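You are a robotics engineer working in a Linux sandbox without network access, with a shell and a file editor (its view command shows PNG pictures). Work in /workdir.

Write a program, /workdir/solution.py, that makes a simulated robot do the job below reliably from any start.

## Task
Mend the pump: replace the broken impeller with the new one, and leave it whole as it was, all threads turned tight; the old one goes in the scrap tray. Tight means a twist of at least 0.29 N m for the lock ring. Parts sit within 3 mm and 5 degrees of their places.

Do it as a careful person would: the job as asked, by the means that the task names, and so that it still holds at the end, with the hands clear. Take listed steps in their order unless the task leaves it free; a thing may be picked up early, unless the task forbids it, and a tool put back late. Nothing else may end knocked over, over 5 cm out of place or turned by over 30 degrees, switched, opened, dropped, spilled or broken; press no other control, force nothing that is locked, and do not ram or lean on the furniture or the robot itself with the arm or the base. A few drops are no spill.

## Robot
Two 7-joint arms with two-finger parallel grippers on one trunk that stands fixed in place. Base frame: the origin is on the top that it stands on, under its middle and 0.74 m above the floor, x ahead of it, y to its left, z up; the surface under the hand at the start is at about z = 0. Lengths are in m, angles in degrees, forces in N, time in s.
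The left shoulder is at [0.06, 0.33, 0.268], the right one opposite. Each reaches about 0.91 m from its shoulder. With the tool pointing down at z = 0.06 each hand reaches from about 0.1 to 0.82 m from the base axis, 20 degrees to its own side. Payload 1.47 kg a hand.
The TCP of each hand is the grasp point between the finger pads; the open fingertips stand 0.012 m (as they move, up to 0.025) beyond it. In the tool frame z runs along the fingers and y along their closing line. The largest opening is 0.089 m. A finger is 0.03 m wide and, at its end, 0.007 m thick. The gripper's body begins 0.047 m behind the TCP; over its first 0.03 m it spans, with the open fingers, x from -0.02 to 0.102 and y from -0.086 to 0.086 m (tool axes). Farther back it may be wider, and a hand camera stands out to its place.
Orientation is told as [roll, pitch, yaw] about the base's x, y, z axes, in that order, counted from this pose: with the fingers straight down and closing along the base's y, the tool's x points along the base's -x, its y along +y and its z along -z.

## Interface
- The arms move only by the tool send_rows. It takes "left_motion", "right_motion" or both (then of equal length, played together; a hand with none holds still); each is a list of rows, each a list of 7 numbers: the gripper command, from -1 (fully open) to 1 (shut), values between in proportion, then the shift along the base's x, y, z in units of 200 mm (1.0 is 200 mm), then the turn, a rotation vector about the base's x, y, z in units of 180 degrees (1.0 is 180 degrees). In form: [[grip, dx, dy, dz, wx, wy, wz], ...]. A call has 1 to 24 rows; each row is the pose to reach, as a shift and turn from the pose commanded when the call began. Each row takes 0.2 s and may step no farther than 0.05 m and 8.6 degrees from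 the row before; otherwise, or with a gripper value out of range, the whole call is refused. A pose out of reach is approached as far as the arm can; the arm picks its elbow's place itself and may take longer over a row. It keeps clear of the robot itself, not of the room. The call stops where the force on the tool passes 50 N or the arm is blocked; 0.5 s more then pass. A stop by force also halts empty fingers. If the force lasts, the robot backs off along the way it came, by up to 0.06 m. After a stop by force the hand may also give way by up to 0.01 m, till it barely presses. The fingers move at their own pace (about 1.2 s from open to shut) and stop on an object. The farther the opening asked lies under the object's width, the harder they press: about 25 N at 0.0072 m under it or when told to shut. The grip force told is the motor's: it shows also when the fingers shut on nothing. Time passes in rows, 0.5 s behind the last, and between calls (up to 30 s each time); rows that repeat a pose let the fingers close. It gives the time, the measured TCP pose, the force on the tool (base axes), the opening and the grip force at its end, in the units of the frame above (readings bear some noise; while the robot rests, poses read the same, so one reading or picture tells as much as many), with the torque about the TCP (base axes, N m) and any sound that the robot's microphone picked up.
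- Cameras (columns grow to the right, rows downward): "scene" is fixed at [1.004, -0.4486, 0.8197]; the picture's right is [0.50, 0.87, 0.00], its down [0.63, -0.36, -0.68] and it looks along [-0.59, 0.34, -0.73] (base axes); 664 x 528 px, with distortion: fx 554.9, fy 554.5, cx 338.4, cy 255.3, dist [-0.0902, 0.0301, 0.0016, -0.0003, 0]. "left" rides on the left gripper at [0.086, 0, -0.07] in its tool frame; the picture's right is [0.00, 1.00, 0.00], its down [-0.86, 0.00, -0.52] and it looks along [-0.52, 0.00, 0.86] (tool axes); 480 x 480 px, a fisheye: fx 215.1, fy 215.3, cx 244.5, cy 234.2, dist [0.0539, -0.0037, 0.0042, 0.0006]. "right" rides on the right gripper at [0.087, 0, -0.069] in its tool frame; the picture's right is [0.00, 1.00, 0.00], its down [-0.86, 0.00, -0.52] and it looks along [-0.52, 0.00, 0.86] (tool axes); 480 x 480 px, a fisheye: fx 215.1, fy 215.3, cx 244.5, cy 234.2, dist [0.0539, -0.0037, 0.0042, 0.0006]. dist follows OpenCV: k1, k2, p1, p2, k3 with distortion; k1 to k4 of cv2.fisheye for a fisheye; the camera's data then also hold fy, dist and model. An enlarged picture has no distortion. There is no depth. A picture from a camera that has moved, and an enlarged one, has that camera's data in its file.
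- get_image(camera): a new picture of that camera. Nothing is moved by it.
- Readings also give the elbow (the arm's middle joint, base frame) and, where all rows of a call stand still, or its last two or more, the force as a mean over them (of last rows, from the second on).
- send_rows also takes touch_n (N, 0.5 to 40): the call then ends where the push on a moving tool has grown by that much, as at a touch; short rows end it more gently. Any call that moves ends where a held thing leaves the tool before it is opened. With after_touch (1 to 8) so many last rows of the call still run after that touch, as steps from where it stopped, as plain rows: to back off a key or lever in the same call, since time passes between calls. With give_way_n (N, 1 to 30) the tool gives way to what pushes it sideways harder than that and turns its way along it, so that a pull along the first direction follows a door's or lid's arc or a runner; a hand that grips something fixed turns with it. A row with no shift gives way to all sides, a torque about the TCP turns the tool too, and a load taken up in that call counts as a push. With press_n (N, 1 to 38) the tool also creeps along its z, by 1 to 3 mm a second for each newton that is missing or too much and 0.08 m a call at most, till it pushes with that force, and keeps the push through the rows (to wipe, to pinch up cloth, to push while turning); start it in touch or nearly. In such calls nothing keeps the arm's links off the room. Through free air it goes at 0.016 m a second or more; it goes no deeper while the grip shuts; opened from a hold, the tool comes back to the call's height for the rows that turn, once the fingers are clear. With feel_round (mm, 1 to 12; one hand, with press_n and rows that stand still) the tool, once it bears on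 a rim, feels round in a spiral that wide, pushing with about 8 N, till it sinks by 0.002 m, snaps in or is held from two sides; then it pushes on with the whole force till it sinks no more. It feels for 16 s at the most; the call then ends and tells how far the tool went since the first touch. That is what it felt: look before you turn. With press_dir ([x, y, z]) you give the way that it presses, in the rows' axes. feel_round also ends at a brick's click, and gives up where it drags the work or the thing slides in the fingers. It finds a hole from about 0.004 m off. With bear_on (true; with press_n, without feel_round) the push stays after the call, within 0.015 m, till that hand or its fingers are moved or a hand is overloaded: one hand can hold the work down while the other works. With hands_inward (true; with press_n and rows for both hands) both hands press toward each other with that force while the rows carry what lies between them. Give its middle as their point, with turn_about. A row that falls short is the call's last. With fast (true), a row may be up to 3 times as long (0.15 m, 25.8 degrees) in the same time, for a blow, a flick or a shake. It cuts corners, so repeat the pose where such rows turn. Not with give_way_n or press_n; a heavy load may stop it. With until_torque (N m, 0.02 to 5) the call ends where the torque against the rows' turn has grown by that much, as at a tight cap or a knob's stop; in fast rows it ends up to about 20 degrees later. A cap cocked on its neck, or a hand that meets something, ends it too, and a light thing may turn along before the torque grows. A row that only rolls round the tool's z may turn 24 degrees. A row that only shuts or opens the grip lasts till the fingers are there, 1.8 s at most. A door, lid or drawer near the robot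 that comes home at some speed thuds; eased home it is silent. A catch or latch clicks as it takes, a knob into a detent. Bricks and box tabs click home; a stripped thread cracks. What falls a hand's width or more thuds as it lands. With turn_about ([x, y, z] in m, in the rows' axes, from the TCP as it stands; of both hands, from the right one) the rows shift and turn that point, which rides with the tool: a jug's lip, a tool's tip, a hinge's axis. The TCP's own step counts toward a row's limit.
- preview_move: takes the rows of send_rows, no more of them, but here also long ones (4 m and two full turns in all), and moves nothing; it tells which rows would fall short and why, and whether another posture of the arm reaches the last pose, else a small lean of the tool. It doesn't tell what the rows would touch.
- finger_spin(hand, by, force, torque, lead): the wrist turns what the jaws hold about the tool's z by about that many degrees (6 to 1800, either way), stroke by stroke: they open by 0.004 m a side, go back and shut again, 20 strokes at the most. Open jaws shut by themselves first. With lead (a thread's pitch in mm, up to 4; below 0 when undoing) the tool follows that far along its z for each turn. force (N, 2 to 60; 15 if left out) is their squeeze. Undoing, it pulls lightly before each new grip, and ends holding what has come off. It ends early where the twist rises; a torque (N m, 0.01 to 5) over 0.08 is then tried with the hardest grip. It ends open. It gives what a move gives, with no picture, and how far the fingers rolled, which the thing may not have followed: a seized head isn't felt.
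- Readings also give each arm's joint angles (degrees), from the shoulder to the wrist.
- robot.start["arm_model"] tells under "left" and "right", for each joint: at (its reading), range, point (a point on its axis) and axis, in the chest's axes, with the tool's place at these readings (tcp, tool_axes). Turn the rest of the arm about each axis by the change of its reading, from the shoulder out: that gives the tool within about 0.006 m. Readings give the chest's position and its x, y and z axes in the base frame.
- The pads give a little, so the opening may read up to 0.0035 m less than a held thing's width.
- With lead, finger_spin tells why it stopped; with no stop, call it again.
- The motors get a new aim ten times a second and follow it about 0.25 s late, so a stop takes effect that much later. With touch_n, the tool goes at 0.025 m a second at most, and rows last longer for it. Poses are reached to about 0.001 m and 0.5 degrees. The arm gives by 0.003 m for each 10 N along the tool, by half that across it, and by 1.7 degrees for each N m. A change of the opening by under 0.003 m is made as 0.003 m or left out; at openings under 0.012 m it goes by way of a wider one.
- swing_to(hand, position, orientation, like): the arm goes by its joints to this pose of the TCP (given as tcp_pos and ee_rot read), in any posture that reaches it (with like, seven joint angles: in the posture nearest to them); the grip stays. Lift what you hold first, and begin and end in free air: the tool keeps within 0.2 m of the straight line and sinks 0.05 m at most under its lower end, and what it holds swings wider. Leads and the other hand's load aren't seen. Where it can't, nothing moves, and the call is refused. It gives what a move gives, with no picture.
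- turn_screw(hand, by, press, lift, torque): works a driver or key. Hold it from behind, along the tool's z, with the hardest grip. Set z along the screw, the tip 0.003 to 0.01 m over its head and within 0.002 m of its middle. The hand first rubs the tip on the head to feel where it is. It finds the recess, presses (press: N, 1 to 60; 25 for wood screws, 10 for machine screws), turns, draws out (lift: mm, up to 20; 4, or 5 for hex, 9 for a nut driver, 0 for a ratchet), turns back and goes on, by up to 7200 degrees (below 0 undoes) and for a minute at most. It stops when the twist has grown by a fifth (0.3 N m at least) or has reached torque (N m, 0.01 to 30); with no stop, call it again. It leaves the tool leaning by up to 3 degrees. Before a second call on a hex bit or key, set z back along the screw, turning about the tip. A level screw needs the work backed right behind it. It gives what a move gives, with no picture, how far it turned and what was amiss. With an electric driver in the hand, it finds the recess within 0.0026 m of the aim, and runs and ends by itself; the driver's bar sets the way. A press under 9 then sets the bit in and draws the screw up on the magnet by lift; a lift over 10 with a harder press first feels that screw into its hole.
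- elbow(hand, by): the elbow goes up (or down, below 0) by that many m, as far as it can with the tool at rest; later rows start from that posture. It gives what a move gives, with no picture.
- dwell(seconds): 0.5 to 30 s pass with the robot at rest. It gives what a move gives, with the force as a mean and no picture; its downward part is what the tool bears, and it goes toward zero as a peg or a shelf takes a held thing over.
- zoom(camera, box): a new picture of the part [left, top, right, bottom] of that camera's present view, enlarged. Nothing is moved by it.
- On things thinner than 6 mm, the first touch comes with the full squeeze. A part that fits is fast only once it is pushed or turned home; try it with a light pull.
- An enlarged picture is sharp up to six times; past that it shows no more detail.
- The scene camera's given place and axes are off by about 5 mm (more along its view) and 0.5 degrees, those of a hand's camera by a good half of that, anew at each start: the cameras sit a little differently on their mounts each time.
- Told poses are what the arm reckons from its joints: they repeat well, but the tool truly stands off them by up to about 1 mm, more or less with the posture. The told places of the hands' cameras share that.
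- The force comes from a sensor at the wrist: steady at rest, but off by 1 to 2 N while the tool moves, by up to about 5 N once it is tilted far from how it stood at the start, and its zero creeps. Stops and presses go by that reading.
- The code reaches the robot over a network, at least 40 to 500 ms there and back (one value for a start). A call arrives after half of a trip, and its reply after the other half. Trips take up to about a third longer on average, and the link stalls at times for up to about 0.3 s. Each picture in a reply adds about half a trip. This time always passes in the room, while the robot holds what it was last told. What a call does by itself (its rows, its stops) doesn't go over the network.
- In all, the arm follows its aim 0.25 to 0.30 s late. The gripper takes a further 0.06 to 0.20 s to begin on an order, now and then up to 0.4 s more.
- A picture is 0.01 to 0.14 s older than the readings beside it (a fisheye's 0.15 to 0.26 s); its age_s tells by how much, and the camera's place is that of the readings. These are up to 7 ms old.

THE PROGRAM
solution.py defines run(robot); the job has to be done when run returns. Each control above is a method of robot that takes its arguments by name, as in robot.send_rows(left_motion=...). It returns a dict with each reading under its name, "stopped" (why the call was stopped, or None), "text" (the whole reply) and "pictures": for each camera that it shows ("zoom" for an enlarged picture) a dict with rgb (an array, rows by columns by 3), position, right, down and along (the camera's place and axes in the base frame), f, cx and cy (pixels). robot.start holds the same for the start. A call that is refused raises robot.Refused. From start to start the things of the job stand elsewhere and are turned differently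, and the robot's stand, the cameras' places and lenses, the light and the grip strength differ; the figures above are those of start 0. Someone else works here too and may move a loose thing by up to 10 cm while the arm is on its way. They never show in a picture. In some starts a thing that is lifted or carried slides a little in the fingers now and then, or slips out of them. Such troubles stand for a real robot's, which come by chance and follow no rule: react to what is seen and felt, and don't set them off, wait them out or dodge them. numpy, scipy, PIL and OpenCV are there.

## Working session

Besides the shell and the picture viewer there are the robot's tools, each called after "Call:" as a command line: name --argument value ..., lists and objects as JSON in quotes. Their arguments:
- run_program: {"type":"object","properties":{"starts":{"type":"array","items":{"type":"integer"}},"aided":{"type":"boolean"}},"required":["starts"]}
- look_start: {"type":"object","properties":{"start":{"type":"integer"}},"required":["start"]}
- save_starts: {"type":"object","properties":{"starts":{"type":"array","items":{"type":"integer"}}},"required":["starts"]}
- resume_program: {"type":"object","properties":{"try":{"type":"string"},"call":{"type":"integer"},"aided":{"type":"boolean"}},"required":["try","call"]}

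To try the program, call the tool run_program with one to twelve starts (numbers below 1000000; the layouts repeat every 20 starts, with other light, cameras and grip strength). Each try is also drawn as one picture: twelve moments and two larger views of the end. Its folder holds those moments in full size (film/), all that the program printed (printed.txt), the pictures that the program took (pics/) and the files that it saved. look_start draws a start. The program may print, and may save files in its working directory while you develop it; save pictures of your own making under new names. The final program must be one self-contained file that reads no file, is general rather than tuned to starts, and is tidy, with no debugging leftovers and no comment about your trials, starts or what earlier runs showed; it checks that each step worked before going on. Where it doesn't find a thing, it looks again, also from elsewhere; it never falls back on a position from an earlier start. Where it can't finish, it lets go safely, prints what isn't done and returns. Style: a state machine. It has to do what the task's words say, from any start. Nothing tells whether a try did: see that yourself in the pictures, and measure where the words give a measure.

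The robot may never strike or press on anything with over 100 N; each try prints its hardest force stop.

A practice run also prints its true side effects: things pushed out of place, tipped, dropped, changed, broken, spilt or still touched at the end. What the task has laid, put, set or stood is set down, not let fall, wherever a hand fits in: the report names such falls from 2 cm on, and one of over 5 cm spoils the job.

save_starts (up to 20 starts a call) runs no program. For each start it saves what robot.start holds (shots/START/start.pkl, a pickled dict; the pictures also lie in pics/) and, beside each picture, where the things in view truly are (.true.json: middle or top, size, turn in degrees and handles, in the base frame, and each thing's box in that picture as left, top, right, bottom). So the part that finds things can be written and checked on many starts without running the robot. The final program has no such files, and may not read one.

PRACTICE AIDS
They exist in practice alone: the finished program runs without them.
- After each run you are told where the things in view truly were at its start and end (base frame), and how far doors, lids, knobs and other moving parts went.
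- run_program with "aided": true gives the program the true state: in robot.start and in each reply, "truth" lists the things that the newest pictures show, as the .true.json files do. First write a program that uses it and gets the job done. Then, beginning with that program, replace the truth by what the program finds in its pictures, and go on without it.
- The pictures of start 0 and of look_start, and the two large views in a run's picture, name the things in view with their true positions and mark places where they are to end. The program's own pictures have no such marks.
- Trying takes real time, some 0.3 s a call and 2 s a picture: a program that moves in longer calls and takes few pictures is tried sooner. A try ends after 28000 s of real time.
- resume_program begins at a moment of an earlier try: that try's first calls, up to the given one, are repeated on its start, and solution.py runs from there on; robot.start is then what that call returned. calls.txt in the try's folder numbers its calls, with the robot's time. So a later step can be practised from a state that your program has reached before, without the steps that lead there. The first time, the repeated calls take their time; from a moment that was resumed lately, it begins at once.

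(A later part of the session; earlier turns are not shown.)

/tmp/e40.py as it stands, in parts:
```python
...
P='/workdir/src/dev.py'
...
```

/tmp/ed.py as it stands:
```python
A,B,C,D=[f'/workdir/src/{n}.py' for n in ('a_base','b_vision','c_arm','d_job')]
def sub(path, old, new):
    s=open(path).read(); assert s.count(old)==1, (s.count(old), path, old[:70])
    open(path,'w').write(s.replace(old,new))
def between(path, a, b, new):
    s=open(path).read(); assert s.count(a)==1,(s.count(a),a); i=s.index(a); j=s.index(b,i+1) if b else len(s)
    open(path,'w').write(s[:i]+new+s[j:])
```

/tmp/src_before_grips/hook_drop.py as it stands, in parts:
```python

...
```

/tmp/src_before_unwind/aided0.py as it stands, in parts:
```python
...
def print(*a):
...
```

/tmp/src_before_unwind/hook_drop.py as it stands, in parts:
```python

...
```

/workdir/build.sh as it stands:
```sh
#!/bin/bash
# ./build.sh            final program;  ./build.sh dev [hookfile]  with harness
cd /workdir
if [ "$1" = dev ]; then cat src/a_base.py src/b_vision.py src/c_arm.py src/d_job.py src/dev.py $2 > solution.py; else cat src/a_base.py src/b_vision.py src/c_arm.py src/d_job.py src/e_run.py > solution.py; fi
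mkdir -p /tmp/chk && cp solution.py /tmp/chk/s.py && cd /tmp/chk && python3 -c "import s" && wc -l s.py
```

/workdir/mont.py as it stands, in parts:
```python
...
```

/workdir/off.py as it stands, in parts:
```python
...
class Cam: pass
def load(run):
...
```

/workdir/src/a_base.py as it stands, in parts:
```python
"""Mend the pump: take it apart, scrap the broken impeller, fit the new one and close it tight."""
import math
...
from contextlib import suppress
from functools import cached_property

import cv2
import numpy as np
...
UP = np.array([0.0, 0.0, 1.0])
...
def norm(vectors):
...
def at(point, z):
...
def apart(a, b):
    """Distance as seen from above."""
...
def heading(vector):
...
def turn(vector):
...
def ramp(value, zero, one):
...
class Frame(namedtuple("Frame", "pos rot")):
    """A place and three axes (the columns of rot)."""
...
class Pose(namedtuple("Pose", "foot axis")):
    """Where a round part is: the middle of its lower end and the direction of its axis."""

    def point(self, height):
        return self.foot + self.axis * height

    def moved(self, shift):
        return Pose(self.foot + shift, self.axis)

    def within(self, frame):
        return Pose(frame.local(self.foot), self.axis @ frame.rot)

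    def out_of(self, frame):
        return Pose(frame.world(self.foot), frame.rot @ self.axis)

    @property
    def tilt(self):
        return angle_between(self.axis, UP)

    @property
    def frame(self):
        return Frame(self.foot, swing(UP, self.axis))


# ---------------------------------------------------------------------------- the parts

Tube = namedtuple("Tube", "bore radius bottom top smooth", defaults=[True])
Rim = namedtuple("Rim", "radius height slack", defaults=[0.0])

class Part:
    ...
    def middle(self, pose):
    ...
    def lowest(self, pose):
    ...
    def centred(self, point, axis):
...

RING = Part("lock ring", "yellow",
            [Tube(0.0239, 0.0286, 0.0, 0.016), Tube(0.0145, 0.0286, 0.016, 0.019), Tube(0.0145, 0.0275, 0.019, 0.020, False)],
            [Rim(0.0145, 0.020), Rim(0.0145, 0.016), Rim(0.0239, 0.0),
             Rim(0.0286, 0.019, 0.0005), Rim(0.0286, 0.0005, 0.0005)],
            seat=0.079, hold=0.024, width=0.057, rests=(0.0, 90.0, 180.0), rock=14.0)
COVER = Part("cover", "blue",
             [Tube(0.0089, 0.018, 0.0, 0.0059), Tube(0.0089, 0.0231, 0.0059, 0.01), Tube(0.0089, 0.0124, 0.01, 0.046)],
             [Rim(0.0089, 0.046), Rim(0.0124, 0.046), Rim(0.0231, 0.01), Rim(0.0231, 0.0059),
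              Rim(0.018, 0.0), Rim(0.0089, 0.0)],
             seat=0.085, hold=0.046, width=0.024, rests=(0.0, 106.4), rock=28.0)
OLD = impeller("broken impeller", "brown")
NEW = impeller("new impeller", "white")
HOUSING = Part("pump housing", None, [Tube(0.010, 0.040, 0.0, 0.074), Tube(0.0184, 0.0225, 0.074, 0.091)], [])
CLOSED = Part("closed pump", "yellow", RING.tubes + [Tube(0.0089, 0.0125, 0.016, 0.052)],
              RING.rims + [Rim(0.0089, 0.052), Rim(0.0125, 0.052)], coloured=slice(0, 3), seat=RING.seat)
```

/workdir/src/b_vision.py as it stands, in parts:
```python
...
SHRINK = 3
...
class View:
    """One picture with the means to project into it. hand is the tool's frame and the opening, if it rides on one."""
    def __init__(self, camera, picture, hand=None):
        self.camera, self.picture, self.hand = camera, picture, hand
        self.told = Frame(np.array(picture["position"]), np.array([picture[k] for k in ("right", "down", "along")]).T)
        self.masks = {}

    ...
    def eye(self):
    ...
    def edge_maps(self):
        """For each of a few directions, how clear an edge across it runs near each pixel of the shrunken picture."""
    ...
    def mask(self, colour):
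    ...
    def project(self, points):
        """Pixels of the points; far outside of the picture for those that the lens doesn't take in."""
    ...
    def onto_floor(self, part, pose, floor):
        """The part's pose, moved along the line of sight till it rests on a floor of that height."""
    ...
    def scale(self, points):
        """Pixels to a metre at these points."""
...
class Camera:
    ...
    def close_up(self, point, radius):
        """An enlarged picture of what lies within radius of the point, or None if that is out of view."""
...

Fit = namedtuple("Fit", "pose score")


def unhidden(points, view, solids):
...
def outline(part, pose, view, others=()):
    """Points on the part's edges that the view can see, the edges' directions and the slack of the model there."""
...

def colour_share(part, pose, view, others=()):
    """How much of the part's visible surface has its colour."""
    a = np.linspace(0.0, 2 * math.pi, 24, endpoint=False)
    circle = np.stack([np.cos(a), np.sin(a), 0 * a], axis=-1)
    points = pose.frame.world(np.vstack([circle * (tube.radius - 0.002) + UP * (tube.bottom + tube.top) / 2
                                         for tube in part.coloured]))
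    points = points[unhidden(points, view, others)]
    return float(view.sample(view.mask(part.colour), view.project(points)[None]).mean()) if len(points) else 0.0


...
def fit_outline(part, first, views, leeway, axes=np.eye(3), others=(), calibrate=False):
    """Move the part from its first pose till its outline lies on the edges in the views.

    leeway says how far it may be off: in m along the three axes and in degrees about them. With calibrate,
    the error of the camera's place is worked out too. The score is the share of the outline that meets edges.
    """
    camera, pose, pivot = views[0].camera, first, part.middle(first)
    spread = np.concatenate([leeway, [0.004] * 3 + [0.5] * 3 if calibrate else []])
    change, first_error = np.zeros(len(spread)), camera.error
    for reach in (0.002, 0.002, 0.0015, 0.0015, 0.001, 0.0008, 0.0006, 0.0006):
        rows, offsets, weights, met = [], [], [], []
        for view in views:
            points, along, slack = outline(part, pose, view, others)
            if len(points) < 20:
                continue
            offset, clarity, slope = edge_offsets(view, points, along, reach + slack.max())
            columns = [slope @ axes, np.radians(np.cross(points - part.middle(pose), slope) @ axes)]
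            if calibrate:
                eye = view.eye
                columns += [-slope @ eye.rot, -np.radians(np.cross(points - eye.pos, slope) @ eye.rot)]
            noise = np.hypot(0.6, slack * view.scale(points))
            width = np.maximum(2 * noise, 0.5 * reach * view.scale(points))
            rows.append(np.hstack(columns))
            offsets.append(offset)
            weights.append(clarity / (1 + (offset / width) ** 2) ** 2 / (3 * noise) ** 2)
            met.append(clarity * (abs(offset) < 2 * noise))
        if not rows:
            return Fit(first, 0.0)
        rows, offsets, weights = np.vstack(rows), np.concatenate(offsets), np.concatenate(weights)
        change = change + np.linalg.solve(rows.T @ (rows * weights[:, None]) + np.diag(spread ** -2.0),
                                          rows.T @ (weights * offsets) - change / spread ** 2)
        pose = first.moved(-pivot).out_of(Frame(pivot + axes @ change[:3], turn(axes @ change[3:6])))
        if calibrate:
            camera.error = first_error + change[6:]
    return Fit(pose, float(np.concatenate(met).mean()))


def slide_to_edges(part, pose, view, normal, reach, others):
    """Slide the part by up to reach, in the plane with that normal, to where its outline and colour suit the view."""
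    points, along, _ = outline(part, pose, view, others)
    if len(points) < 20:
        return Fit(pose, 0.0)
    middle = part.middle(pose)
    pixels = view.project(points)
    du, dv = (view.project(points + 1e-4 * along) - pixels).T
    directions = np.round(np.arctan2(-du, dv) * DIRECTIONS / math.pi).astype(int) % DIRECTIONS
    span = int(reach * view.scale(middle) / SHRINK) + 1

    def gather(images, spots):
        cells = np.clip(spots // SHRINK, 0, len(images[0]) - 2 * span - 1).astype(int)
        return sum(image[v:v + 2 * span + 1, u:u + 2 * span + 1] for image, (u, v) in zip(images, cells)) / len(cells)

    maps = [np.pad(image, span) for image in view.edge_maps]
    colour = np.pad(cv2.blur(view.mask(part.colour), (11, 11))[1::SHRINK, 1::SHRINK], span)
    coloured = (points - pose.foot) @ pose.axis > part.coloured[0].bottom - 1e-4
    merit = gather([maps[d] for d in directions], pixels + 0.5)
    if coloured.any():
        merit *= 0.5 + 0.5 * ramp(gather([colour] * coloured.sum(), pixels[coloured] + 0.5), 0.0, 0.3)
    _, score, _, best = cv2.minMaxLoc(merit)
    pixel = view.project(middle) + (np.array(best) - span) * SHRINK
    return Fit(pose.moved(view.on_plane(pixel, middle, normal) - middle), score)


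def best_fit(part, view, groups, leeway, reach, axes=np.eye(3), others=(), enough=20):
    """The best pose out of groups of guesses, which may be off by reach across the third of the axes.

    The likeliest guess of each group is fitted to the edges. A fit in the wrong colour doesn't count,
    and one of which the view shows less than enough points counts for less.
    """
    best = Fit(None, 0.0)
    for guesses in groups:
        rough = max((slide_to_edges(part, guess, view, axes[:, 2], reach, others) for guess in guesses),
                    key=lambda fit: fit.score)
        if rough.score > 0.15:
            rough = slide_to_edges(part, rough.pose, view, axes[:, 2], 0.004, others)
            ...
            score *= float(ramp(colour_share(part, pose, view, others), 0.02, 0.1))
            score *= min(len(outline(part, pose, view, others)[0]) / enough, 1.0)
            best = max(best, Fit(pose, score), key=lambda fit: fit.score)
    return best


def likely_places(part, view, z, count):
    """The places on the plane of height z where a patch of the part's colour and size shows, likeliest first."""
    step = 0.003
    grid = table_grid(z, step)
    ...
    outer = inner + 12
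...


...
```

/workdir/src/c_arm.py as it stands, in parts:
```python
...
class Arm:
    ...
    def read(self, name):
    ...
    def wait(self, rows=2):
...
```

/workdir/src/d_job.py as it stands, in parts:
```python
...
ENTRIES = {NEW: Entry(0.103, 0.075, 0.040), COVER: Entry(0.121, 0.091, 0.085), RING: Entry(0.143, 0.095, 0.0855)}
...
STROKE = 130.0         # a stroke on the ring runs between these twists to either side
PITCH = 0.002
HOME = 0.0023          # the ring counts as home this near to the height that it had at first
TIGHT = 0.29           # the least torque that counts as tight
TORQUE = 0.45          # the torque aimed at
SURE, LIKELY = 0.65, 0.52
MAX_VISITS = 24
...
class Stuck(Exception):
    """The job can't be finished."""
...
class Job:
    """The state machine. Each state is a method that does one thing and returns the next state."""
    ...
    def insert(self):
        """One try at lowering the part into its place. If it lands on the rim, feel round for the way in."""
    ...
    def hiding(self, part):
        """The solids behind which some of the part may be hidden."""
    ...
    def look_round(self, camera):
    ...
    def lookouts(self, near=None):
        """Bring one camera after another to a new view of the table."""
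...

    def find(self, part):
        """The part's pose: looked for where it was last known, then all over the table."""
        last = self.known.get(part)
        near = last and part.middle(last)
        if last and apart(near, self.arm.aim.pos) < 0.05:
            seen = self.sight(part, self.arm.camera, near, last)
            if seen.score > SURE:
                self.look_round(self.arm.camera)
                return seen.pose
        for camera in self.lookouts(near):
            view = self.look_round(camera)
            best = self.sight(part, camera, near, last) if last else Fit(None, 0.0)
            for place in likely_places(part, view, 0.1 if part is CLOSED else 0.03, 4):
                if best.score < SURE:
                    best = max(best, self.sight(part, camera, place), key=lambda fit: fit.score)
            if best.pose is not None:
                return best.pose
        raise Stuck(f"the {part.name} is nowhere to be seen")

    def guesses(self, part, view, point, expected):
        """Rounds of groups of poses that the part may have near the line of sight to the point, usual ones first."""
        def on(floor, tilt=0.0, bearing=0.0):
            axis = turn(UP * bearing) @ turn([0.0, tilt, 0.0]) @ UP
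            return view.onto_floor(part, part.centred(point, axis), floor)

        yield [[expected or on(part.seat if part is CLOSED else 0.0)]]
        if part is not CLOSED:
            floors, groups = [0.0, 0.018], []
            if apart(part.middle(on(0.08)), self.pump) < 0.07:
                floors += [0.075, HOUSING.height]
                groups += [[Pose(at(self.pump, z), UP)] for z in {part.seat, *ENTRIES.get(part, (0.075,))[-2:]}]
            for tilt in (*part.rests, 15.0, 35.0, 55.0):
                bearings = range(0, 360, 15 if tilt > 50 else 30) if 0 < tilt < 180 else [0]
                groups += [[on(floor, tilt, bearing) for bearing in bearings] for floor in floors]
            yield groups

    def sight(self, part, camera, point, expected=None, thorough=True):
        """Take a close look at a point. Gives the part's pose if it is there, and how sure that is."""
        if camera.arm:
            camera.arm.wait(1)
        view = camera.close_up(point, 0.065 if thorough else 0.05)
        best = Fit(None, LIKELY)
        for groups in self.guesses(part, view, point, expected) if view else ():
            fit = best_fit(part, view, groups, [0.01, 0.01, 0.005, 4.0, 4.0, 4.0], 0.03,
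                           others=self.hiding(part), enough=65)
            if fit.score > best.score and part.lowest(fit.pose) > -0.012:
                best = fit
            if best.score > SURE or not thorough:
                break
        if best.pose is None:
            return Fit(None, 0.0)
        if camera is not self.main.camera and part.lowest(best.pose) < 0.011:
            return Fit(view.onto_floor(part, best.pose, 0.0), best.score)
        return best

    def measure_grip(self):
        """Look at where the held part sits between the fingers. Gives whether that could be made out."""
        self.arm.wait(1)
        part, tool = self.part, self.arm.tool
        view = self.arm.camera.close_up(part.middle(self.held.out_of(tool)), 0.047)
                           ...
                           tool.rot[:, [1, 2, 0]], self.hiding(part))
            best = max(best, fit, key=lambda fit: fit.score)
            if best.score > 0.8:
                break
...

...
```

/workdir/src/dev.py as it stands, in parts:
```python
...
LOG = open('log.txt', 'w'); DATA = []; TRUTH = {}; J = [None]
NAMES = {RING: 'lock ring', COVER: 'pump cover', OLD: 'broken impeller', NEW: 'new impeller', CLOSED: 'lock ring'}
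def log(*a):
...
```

View /workdir/view/a.png

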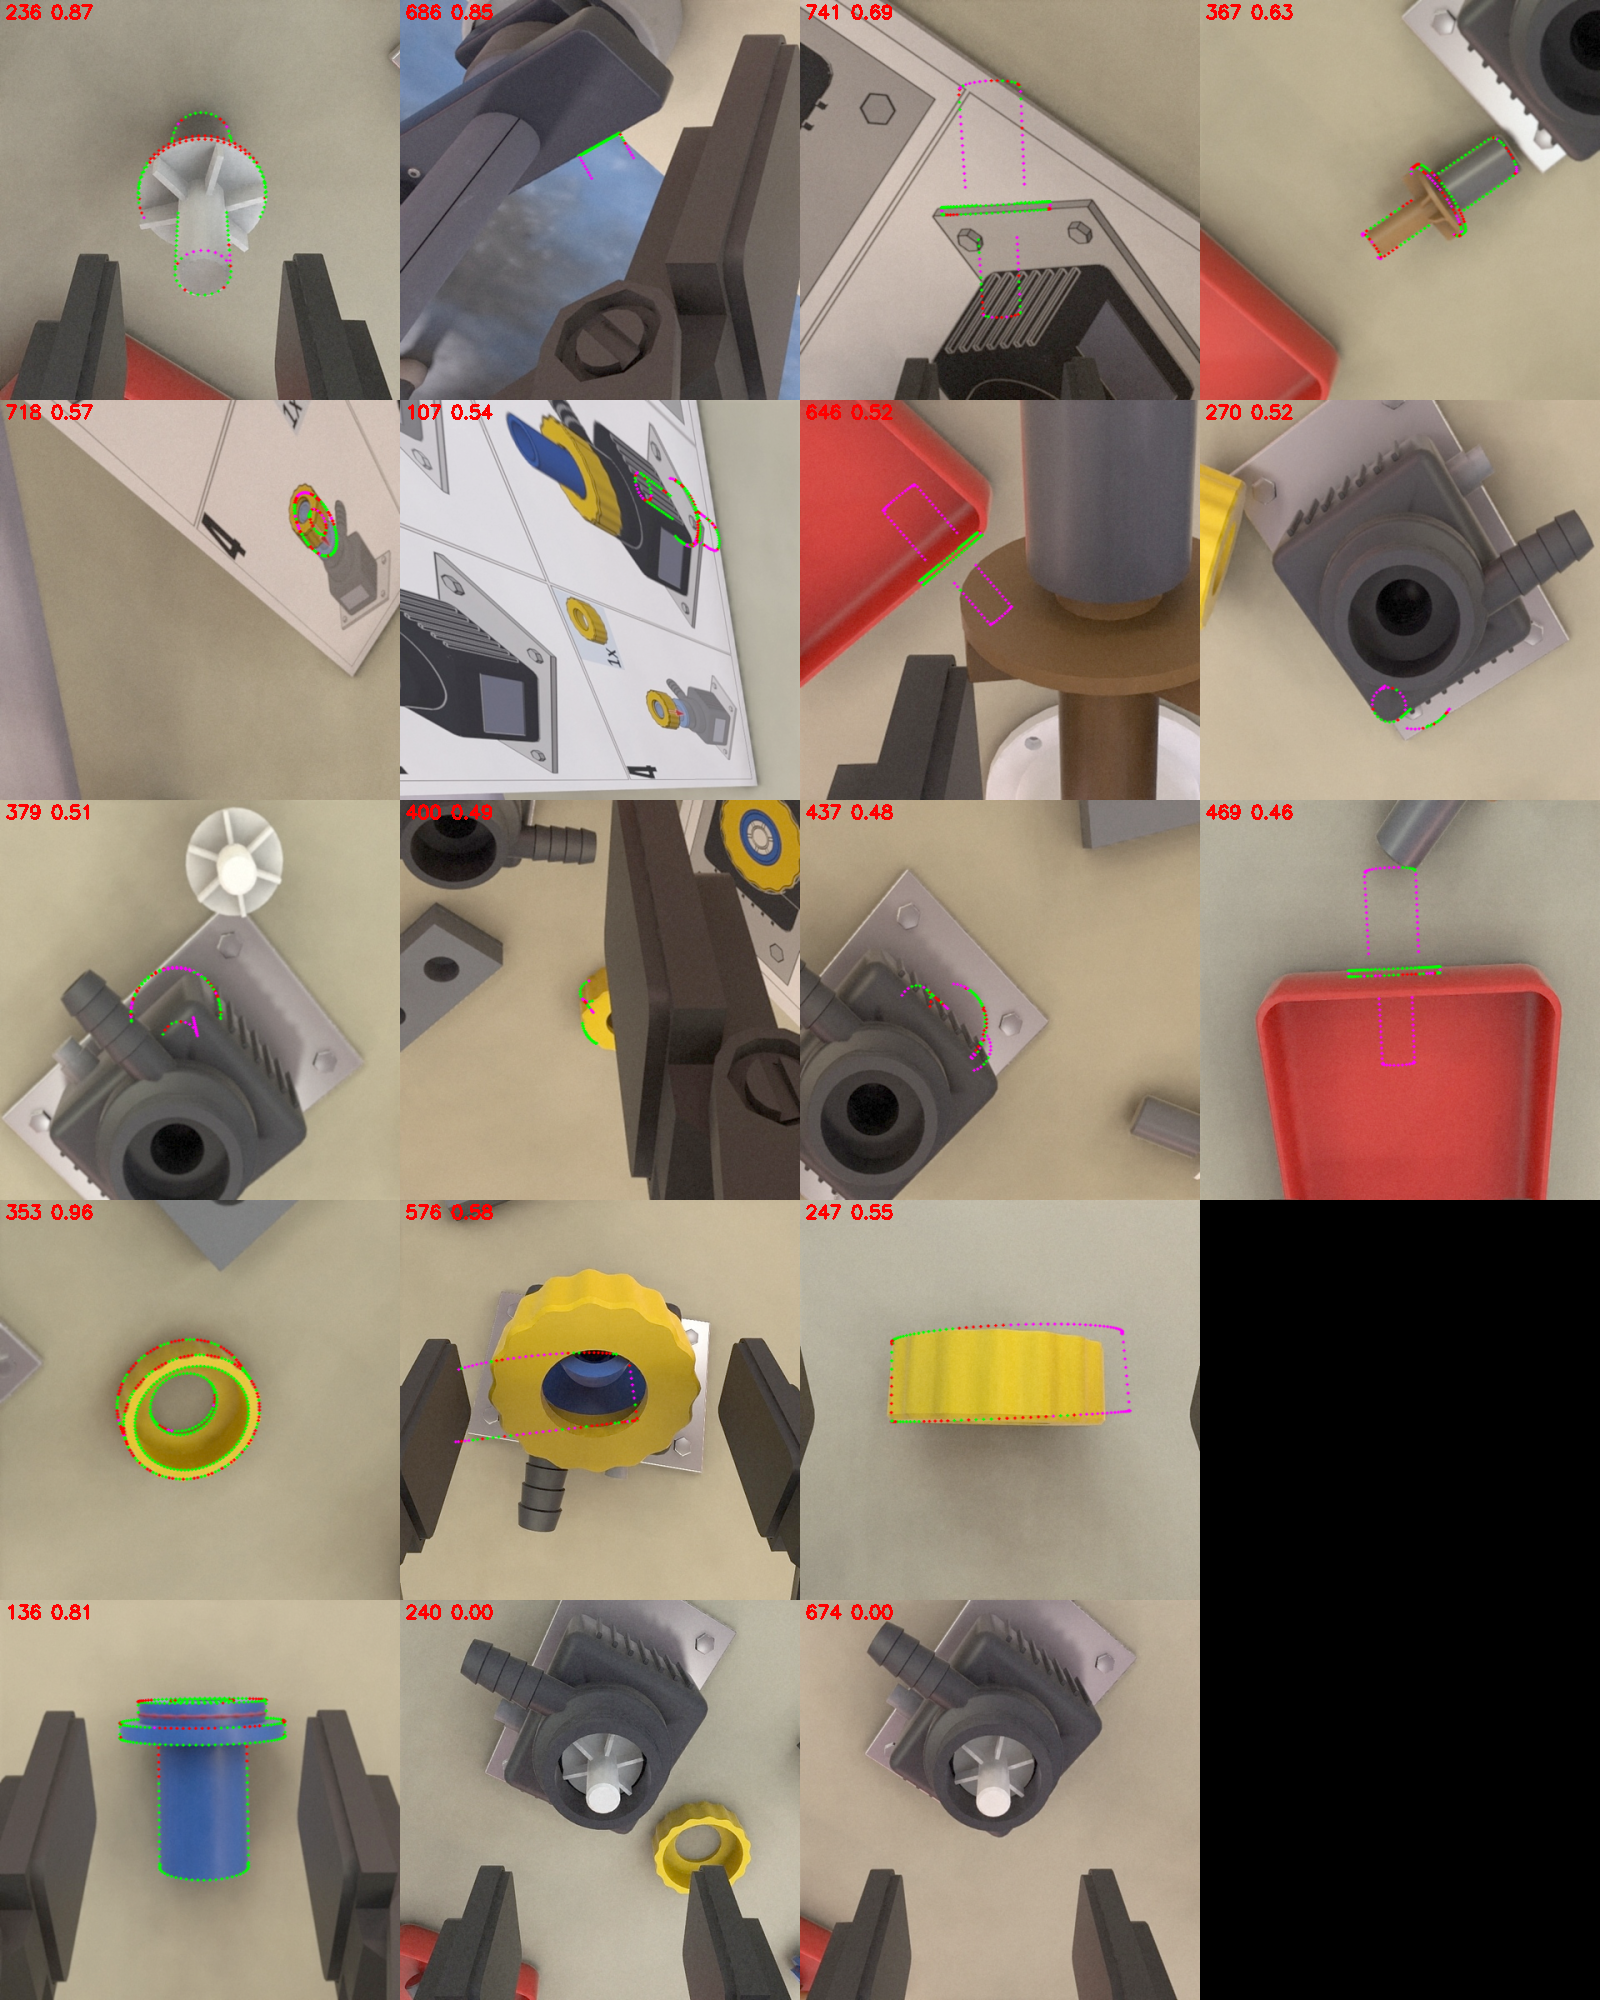

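```bash
cd /workdir && cat > /tmp/e41.py <<'EOF'
import sys; sys.path.insert(0,'/tmp')
from ed import *
sub(B, '''def colour_share(part''', '''def shares(view, points):
    """Weights for the points of an outline, so that each bit of it in the picture counts once."""
    cells = np.round(view.project(points) / (0.002 * view.scale(points.mean(axis=0)))) @ [1.0, 1e4]
    _, which, counts = np.unique(cells, return_inverse=True, return_counts=True)
    return 1.0 / counts[which]


def colour_share(part''')
sub(B, "rows, offsets, weights, met = [], [], [], []", "rows, offsets, weights, met = [], [], [], []")
sub(B, "met.append(clarity * (abs(offset) < 2 * noise))", "met.append(np.average(clarity * (abs(offset) < 2 * noise), weights=shares(view, points)))")
sub(B, "float(np.concatenate(met).mean()))", "float(np.mean(met)))")
between(B, "    def gather(images, spots):", "    _, score, _, best = cv2.minMaxLoc", '''    cells = np.clip((pixels + 0.5) // SHRINK, 0, len(view.edge_maps[0]) - 1).astype(int)

    def gather(images, weights):
        return sum(weight * image[v:v + 2 * span + 1, u:u + 2 * span + 1]
                   for image, (u, v), weight in zip(images, cells, weights.tolist()) if weight) / float(weights.sum())

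    maps = [np.pad(image, span) for image in view.edge_maps]
    colour = np.pad(cv2.blur(view.mask(part.colour), (11, 11))[1::SHRINK, 1::SHRINK], span)
    coloured = (points - pose.foot) @ pose.axis > part.coloured[0].bottom - 1e-4
    merit = gather([maps[d] for d in directions], shares(view, points))
    if coloured.any():
        merit *= 0.5 + 0.5 * ramp(gather([colour] * len(points), coloured), 0.0, 0.3)
''')
sub(B, "others=(), enough=20):", "others=(), enough=10):")
sub(B, "and one of which the view shows less than enough points counts for less.", "and one of which the view shows less than enough bits of outline counts for less.")
sub(B, "            score *= min(len(outline(part, pose, view, others)[0]) / enough, 1.0)\n",
       "            if score:\n                score *= min(shares(view, outline(part, pose, view, others)[0]).sum() / enough, 1.0)\n")
between(D, "    def guesses(self", "    def measure_grip", '''    def guesses(self, part, view, point, expected):
        """Rounds of groups of poses that the part may have near the line of sight to the point.

        The usual ones come first. With each round comes the handicap that its fits have to make up for.
        """
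        def on(floor, tilt=0.0, step=360.0):
            bearings = np.arange(0.0, 360.0, step) if 0.0 < tilt < 180.0 else [0.0]
            axes = [turn(UP * bearing) @ turn([0.0, tilt, 0.0]) @ UP for bearing in bearings]
            return [view.onto_floor(part, part.centred(point, axis), floor) for axis in axes]

        yield 0.0, [[expected] if expected else on(part.seat if part is CLOSED else 0.0)]
        if part is CLOSED:
            return
        floors, seats = [HOLDER_HEIGHT], []
        if apart(part.middle(on(0.08)[0]), self.pump) < 0.07:
            floors += [0.075, HOUSING.height]
            seats = [[Pose(at(self.pump, z), UP)] for z in {part.seat, *ENTRIES.get(part, (0.075,))[-2:]}]
        yield 0.02, seats + [on(0.0, tilt, 7.5) for tilt in part.rests]
        yield 0.12, ([on(floor, tilt, 15.0) for floor in floors for tilt in part.rests]
                     + [on(floor, tilt, 450.0 / tilt) for floor in (0.0, *floors) for tilt in (15.0, 30.0, 45.0, 60.0)])

    def sight(self, part, camera, point, expected=None, thorough=True):
        """Take a close look at a point. Gives the part's pose if it is there, and how sure that is."""
        if camera.arm:
            camera.arm.wait(1)
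        view = camera.close_up(point, 0.065 if thorough else 0.05)
        best = Fit(None, LIKELY)
        for handicap, groups in self.guesses(part, view, point, expected) if view else ():
            pose, score = best_fit(part, view, groups, [0.01, 0.01, 0.005, 4.0, 4.0, 4.0], 0.03,
                                   others=self.hiding(part), enough=45)
            if score - handicap > best.score and part.lowest(pose) > -0.012:
                best = Fit(pose, score - handicap)
            if best.score > SURE or not thorough:
                break
        if best.pose is None:
            return Fit(None, 0.0)
        if camera is not self.main.camera and part.lowest(best.pose) < 0.011:
            return Fit(view.onto_floor(part, best.pose, 0.0), best.score)
        return best

''')
sub(D, "SURE, LIKELY = 0.65, 0.52", "SURE, LIKELY = 0.8, 0.5")
sub(D, "PITCH = 0.002\n", "PITCH = 0.002\nHOLDER_HEIGHT = 0.018\n")
EOF
python3 /tmp/e41.py && ./build.sh dev && cat > /tmp/bench.py <<'EOF'
import sys,pickle,numpy as np,cv2,types,time,os,multiprocessing as mp
cv2.setNumThreads(1)
M=types.ModuleType('M'); src=''.join(open(f'/workdir/src/{n}.py').read() for n in ('a_base','b_vision','c_arm','d_job'))
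for a in sys.argv[2:]:
    o,n=a.split('=>'); assert o in src,o; src=src.replace(o,n)
exec(src,M.__dict__); globals().update({k:v for k,v in M.__dict__.items() if not k.startswith('__')})
PARTS={'lock ring':RING,'pump cover':COVER,'broken impeller':OLD,'new impeller':NEW}
B=pickle.load(open('/tmp/bench.pkl','rb'))
seen={}; KS=[]
for k,b in enumerate(B):
    if b['run'] in('026_start0','026_start3'): continue
    key=(b['run'],b['name'],b['lab'],tuple(np.round(b['truth']['centre'],2)),round(norm(np.array(b['pic']['position'])-b['truth']['centre'])/.1))
    seen[key]=seen.get(key,0)+1
    if seen[key]<=(2 if b['lab']=='away' else 1): KS.append(k)
def one(k):
    d=B[k]; c=types.SimpleNamespace(error=d['error'],table=d['table'],arm=None)
    p=dict(d['pic']); p['rgb']=cv2.imdecode(p['rgb'],1)[...,::-1]
    v=View(c,p,d['hand'] and (Frame(*d['hand'][0]),d['hand'][1])); c.close_up=lambda *a:v
    part=PARTS[d['name']]; j=Job.__new__(Job); j.pump=d['pump']; j.main=types.SimpleNamespace(camera=c if d['cam']!='scene' else None)
    j.room=types.SimpleNamespace(is_covered=lambda p:False)
    j.hiding=lambda part:[({p.name:p for p in (RING,COVER,OLD,NEW,HOUSING,CLOSED)}[n],Pose(*q)) for n,q in d['others']]
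    first=Pose(*d['first']); t=time.time(); M.LIKELY=.2
    f=j.sight(part,c,part.middle(first),None)
    dist=norm(v.eye.pos-d['truth']['centre'])
    ok=f.pose is not None and norm(part.middle(f.pose)-d['truth']['centre'])<.007+.015*(dist>.3)*(dist-.3)/.2 and abs(f.pose.tilt-d['truth']['tilt'])<8
    return ok,f.score,f.pose and tuple(f.pose),time.time()-t
with mp.Pool(2) as P: R=dict(zip(KS,P.map(one,KS,2)))
pickle.dump(R,open(f'/tmp/res_{sys.argv[1]}.pkl','wb'))
print(sys.argv[1:],len(KS),'time %.1f'%np.mean([r[3] for r in R.values()]))
RB=[(R[k],B[k],k) for k in KS]
for n in PARTS:
    for lab,f in (('upright',lambda t:t<5),('other',lambda t:t>=5)):
        good=[r[1] for r,b,k in RB if b['name']==n and b['lab']=='here' and r[0] and f(b['truth']['tilt'])]
        print(f'{n:16s} {lab} good {len(good)} pct0/5/25/50',np.percentile(good,[0,5,25,50]).round(2))
    wrong=sorted([(round(r[1],2),k) for r,b,k in RB if b['name']==n and b['lab']=='here' and not r[0]],reverse=True)
    away=sorted([(round(r[1],2),k) for r,b,k in RB if b['name']==n and b['lab']=='away' and not(b['run']=='027_start1')],reverse=True)
    print('    wrong',len(wrong),[(float(a),b) for a,b in wrong[:9]],'\n    away',len(away),[(float(a),b) for a,b in away[:6]])
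EOF
OMP_NUM_THREADS=1 timeout 570 python3 /tmp/bench.py sh
```

```text
1634 s.py
['sh'] 462 time 1.5
lock ring        upright good 72 pct0/5/25/50 [0.83 0.85 0.88 0.93]
lock ring        other good 27 pct0/5/25/50 [0.75 0.77 0.84 0.9 ]
    wrong 1 [(0.53, 574)] 
    away 13 [(0.0, 708), (0.0, 707), (0.0, 704), (0.0, 703), (0.0, 596), (0.0, 595)]
pump cover       upright good 31 pct0/5/25/50 [0.82 0.85 0.88 0.9 ]
pump cover       other good 13 pct0/5/25/50 [0.55 0.71 0.85 0.87]
    wrong 3 [(0.79, 136), (0.0, 675), (0.0, 674)] 
    away 36 [(0.28, 323), (0.22, 677), (0.21, 681), (0.2, 258), (0.0, 697), (0.0, 682)]
broken impeller  upright good 51 pct0/5/25/50 [0.76 0.82 0.89 0.91]
broken impeller  other good 18 pct0/5/25/50 [0.6  0.6  0.78 0.85]
    wrong 4 [(0.54, 721), (0.39, 625), (0.29, 338), (0.0, 671)] 
    away 20 [(0.51, 600), (0.39, 718), (0.29, 598), (0.27, 469), (0.25, 611), (0.25, 599)]
new impeller     upright good 115 pct0/5/25/50 [0.62 0.66 0.75 0.81]
new impeller     other good 27 pct0/5/25/50 [0.7  0.79 0.83 0.85]
    wrong 0 [] 
    away 18 [(0.5, 762), (0.5, 741), (0.48, 107), (0.44, 738), (0.41, 435), (0.39, 736)]
```

```bash
cd /workdir && grep -c "def shares" src/b_vision.py && grep -n "SURE\|LIKELY" src/d_job.py && python3 /tmp/bv.py sh 574 136 721 625 338 671 600 762 741 107 738 435
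```

```text
1
30:SURE, LIKELY = 0.8, 0.5
132:        if score < SURE:
685:            if seen.score > SURE:
692:                if best.score < SURE:
724:        best = Fit(None, LIKELY)
730:            if best.score > SURE or not thorough:
747:        best = Fit(None, LIKELY)
767:        if score < LIKELY or pose.tilt > 4.5:
574 027_start16 12 left 0.53 (array([449.,  66., 103.]), 60) truth [452.  64. 120.] 41 was [0.   0.54] dist 0.15
136 022_start8 41 right 0.79 (array([ 536., -265.,   12.]), 106) truth [ 539. -268.   18.] 106 was [0.   0.81] dist 0.18
721 027_start9 26 right 0.54 (array([ 376., -109.,   22.]), 64) truth [ 375. -110.   16.] 77 was [0.92 0.92] dist 0.15
625 027_start2 57 left 0.39 (array([296.,  58.,  99.]), 61) truth [275.  50.  75.] 0 was [0.   0.44] dist 0.42
338 026_start18 27 left 0.29 (array([276., 142.,  52.]), 30) truth [274. 159.  34.] 29 was [0.   0.97] dist 0.23
671 027_start2 111 left 0.0 None truth [275.  50.  75.] 0 was [0 0] dist 0.34
600 027_start2 26 left 0.51 (array([279., 134.,  16.]), 76) truth [275.  50.  75.] 0 was [0.   0.47] dist 0.15
762 027_start9 72 right 0.5 (array([668., 113.,  51.]), 31) truth [427. -50.  16.] 77 was [0.   0.51] dist 0.22
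741 027_start9 51 right 0.5 (array([691., 173.,  15.]), 77) truth [427. -50.  16.] 77 was [0.  0.4] dist 0.28
107 022_start6 27 right 0.48 (array([693., 225.,  35.]), 2) truth [ 661. -285.   35.] 0 was [0.   0.48] dist 0.44
738 027_start9 48 right 0.44 (array([691., 115.,  34.]), 75) truth [427. -50.  16.] 77 was [0.   0.63] dist 0.42
435 026_start5 69 left 0.41 (array([264., 126.,  73.]), 1) truth [147.  20.  16.] 77 was [0.   0.46] dist 0.44
```

View /workdir/view/a.png

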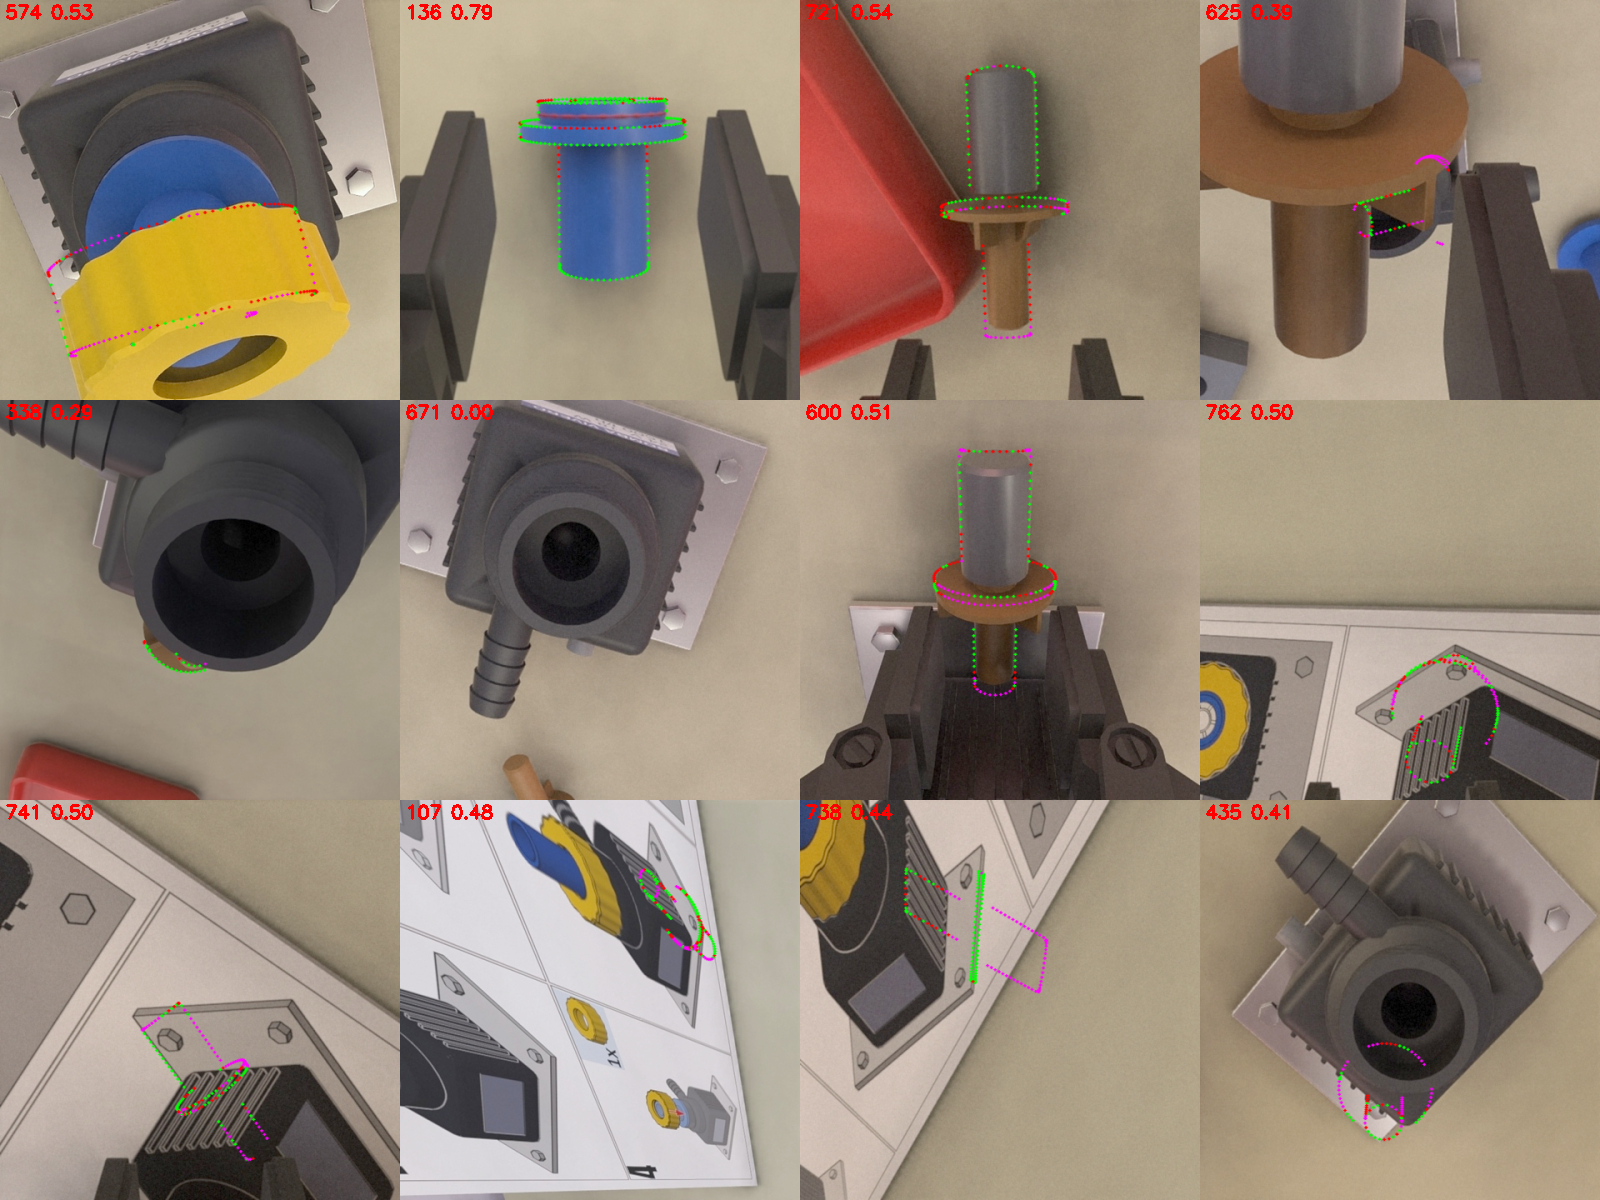

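```bash
cd /workdir && cat > /tmp/t20.py <<'EOF'
import sys; sys.path.insert(0,'/workdir')
from off import *
B=pickle.load(open('/tmp/bench.pkl','rb'))
for k in map(int,sys.argv[1:]):
    d=B[k]; c=Cam(); c.error=d['error']; c.table=d['table']; p=dict(d['pic']); p['rgb']=cv2.imdecode(p['rgb'],1)[...,::-1]
    v=View(c,p,d['hand'] and (Frame(*d['hand'][0]),d['hand'][1])); part=PARTS[d['name']]
    solids=[({p.name:p for p in (RING,COVER,OLD,NEW,HOUSING,CLOSED)}[n],Pose(*q)) for n,q in d['others']]
    first=Pose(*d['first']); print('first',part.middle(first)*1000,first.tilt,heading(first.axis))
    out=[]
    for b in np.arange(0,360,7.5):
        g=v.onto_floor(part,part.centred(part.middle(first),turn(UP*b)@turn([0,d['truth']['tilt'],0])@UP),0)
        r=slide_to_edges(part,g,v,UP,.03,solids); out.append((r.score,b,r.pose))
    for s,b,r in sorted(out,key=lambda x:-x[0])[:5]:
        r2=slide_to_edges(part,r,v,UP,.004,solids); f=fit_outline(part,r2.pose,[v],[0.01, 0.01, 0.005, 4.0, 4.0, 4.0],others=solids)
        print(round(s,3),b,part.middle(r)*1000,round(r2.score,3),round(f.score,2),part.middle(f.pose)*1000,round(f.pose.tilt),round(heading(f.pose.axis)))
EOF
python3 /tmp/t20.py 721
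```

```text
first [ 373.89 -110.57   17.53] 76.43753090957358 -118.44202946759042
0.581 240.0 [ 374.27 -110.45   16.38] 0.572 0.56 [ 374.57 -110.59   16.52] 76 -119
0.52 247.5 [ 374.27 -110.45   16.38] 0.506 0.9 [ 373.2  -109.84   16.59] 77 -117
0.379 232.5 [ 372.06 -107.02   16.38] 0.374 0.45 [ 372.53 -107.34   16.38] 78 -126
0.375 255.0 [ 368.17 -108.47   16.38] 0.344 0.34 [ 369.7  -106.9    19.33] 78 -105
0.37 52.5 [ 375.41 -102.3    16.38] 0.328 0.39 [ 375.82 -103.16   16.1 ] 77 53
```

```bash
cd /workdir && cat > /tmp/e42.py <<'EOF'
import sys; sys.path.insert(0,'/tmp')
from ed import *
between(B, "    The likeliest guess of each group", "def likely_places", '''    The likeliest guesses of each group are fitted to the edges. A fit in the wrong colour doesn't count,
    and one of which the view shows less than enough bits of outline counts for less.
    """
    fits = [Fit(None, 0.0)]
    for guesses in groups:
        rough = sorted((slide_to_edges(part, guess, view, axes[:, 2], reach, others) for guess in guesses),
                       key=by_score, reverse=True)
        for pose in [fit.pose for fit in rough[:3] if fit.score > max(0.15, 0.85 * rough[0].score)]:
            pose = slide_to_edges(part, pose, view, axes[:, 2], 0.004, others).pose
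            pose, score = fit_outline(part, pose, [view], leeway, axes, others)
            shown = outline(part, pose, view, others)[0]
            if len(shown):
                score *= ramp(colour_share(part, pose, view, others), 0.02, 0.1)
                fits.append(Fit(pose, float(score * min(shares(view, shown).sum() / enough, 1.0))))
    return max(fits, key=by_score)


''')
sub(B, 'Fit = namedtuple("Fit", "pose score")\n', 'Fit = namedtuple("Fit", "pose score")\nby_score = attrgetter("score")\n')
sub(A, 'from functools import cached_property\n', 'from functools import cached_property\nfrom operator import attrgetter\n')
sub(B, '''    @property
    def top(self):
        tall = ndimage.binary_opening(self.doubt > 0, iterations=6)
        top = ndimage.grey_closing(np.where(tall, self.LEVELS, self.lowest_gap), size=3)
''', '''    @property
    def covered(self):
        """Where no table shows over a wide area: under and behind the leaflet, and beyond the table's edge."""
        return ndimage.binary_opening(self.doubt > 0, iterations=6)

    def is_covered(self, point):
        cell = (point - self.ground[0, 0])[:2, None] / self.STEP
        return ndimage.map_coordinates(ndimage.distance_transform_edt(self.covered), cell, order=1)[0] > 3

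    @property
    def top(self):
        top = ndimage.grey_closing(np.where(self.covered, self.LEVELS, self.lowest_gap), size=3)
''')
between(D, "    def find(self, part):", "    def guesses(self", '''    def find(self, part):
        """The part's pose: looked for where it was last known, then all over the table, less fussily as it goes on."""
        last = self.known.get(part)
        near = last and part.middle(last)
        if last and apart(near, self.arm.aim.pos) < 0.05:
            seen = self.sight(part, self.arm.camera, near, last)
            if seen.score > GOOD:
                self.look_round(self.arm.camera)
                return seen.pose
        for count, camera in enumerate(self.lookouts(near)):
            view = self.look_round(camera)
            leads = [(near, last)] if last else []
            leads += [(place, None) for place in likely_places(part, view, 0.1 if part is CLOSED else 0.03, 4)]
            for place, expected in leads:
                seen = self.sight(part, camera, place, expected)
                if seen.score > GOOD - 0.015 * count and seen.pose and not self.is_print(part, seen.pose):
                    return seen.pose
        raise Stuck(f"the {part.name} is nowhere to be seen")

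    def is_print(self, part, pose):
        """Whether what looks like the part on the table can only be a picture of it on the leaflet."""
        return part.lowest(pose) < 0.03 and self.room.is_covered(part.middle(pose))

''')
sub(D, "SURE, LIKELY = 0.8, 0.5\n", "SURE, GOOD, LIKELY = 0.8, 0.65, 0.5      # scores of a fit\n")
sub(D, "        if score < SURE:\n            return self.measure_pump", "        if score < GOOD:\n            return self.measure_pump")
sub(D, "best = max(best, fit, key=lambda fit: fit.score)\n            if best.score > 0.8:", "best = max(best, fit, key=by_score)\n            if best.score > SURE:")
EOF
python3 /tmp/e42.py && ./build.sh dev src/hook_drop.py && OMP_NUM_THREADS=1 timeout 570 python3 /tmp/bench.py sh2
```

```text
1667 s.py
['sh2'] 462 time 1.8
lock ring        upright good 72 pct0/5/25/50 [0.83 0.85 0.88 0.93]
lock ring        other good 27 pct0/5/25/50 [0.77 0.78 0.86 0.9 ]
    wrong 1 [(0.53, 574)] 
    away 13 [(0.26, 47), (0.0, 708), (0.0, 707), (0.0, 704), (0.0, 703), (0.0, 596)]
pump cover       upright good 31 pct0/5/25/50 [0.82 0.85 0.88 0.9 ]
pump cover       other good 13 pct0/5/25/50 [0.55 0.71 0.85 0.87]
    wrong 3 [(0.79, 136), (0.0, 675), (0.0, 674)] 
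    away 36 [(0.28, 323), (0.25, 677), (0.21, 681), (0.2, 258), (0.0, 697), (0.0, 682)]
broken impeller  upright good 51 pct0/5/25/50 [0.76 0.82 0.89 0.91]
broken impeller  other good 19 pct0/5/25/50 [0.6  0.67 0.8  0.87]
    wrong 3 [(0.39, 625), (0.29, 338), (0.0, 671)] 
    away 20 [(0.55, 600), (0.41, 718), (0.29, 598), (0.27, 469), (0.26, 261), (0.25, 611)]
new impeller     upright good 115 pct0/5/25/50 [0.62 0.66 0.75 0.81]
new impeller     other good 27 pct0/5/25/50 [0.79 0.79 0.85 0.86]
    wrong 0 [] 
    away 18 [(0.55, 738), (0.5, 762), (0.5, 741), (0.49, 271), (0.49, 107), (0.43, 437)]
```

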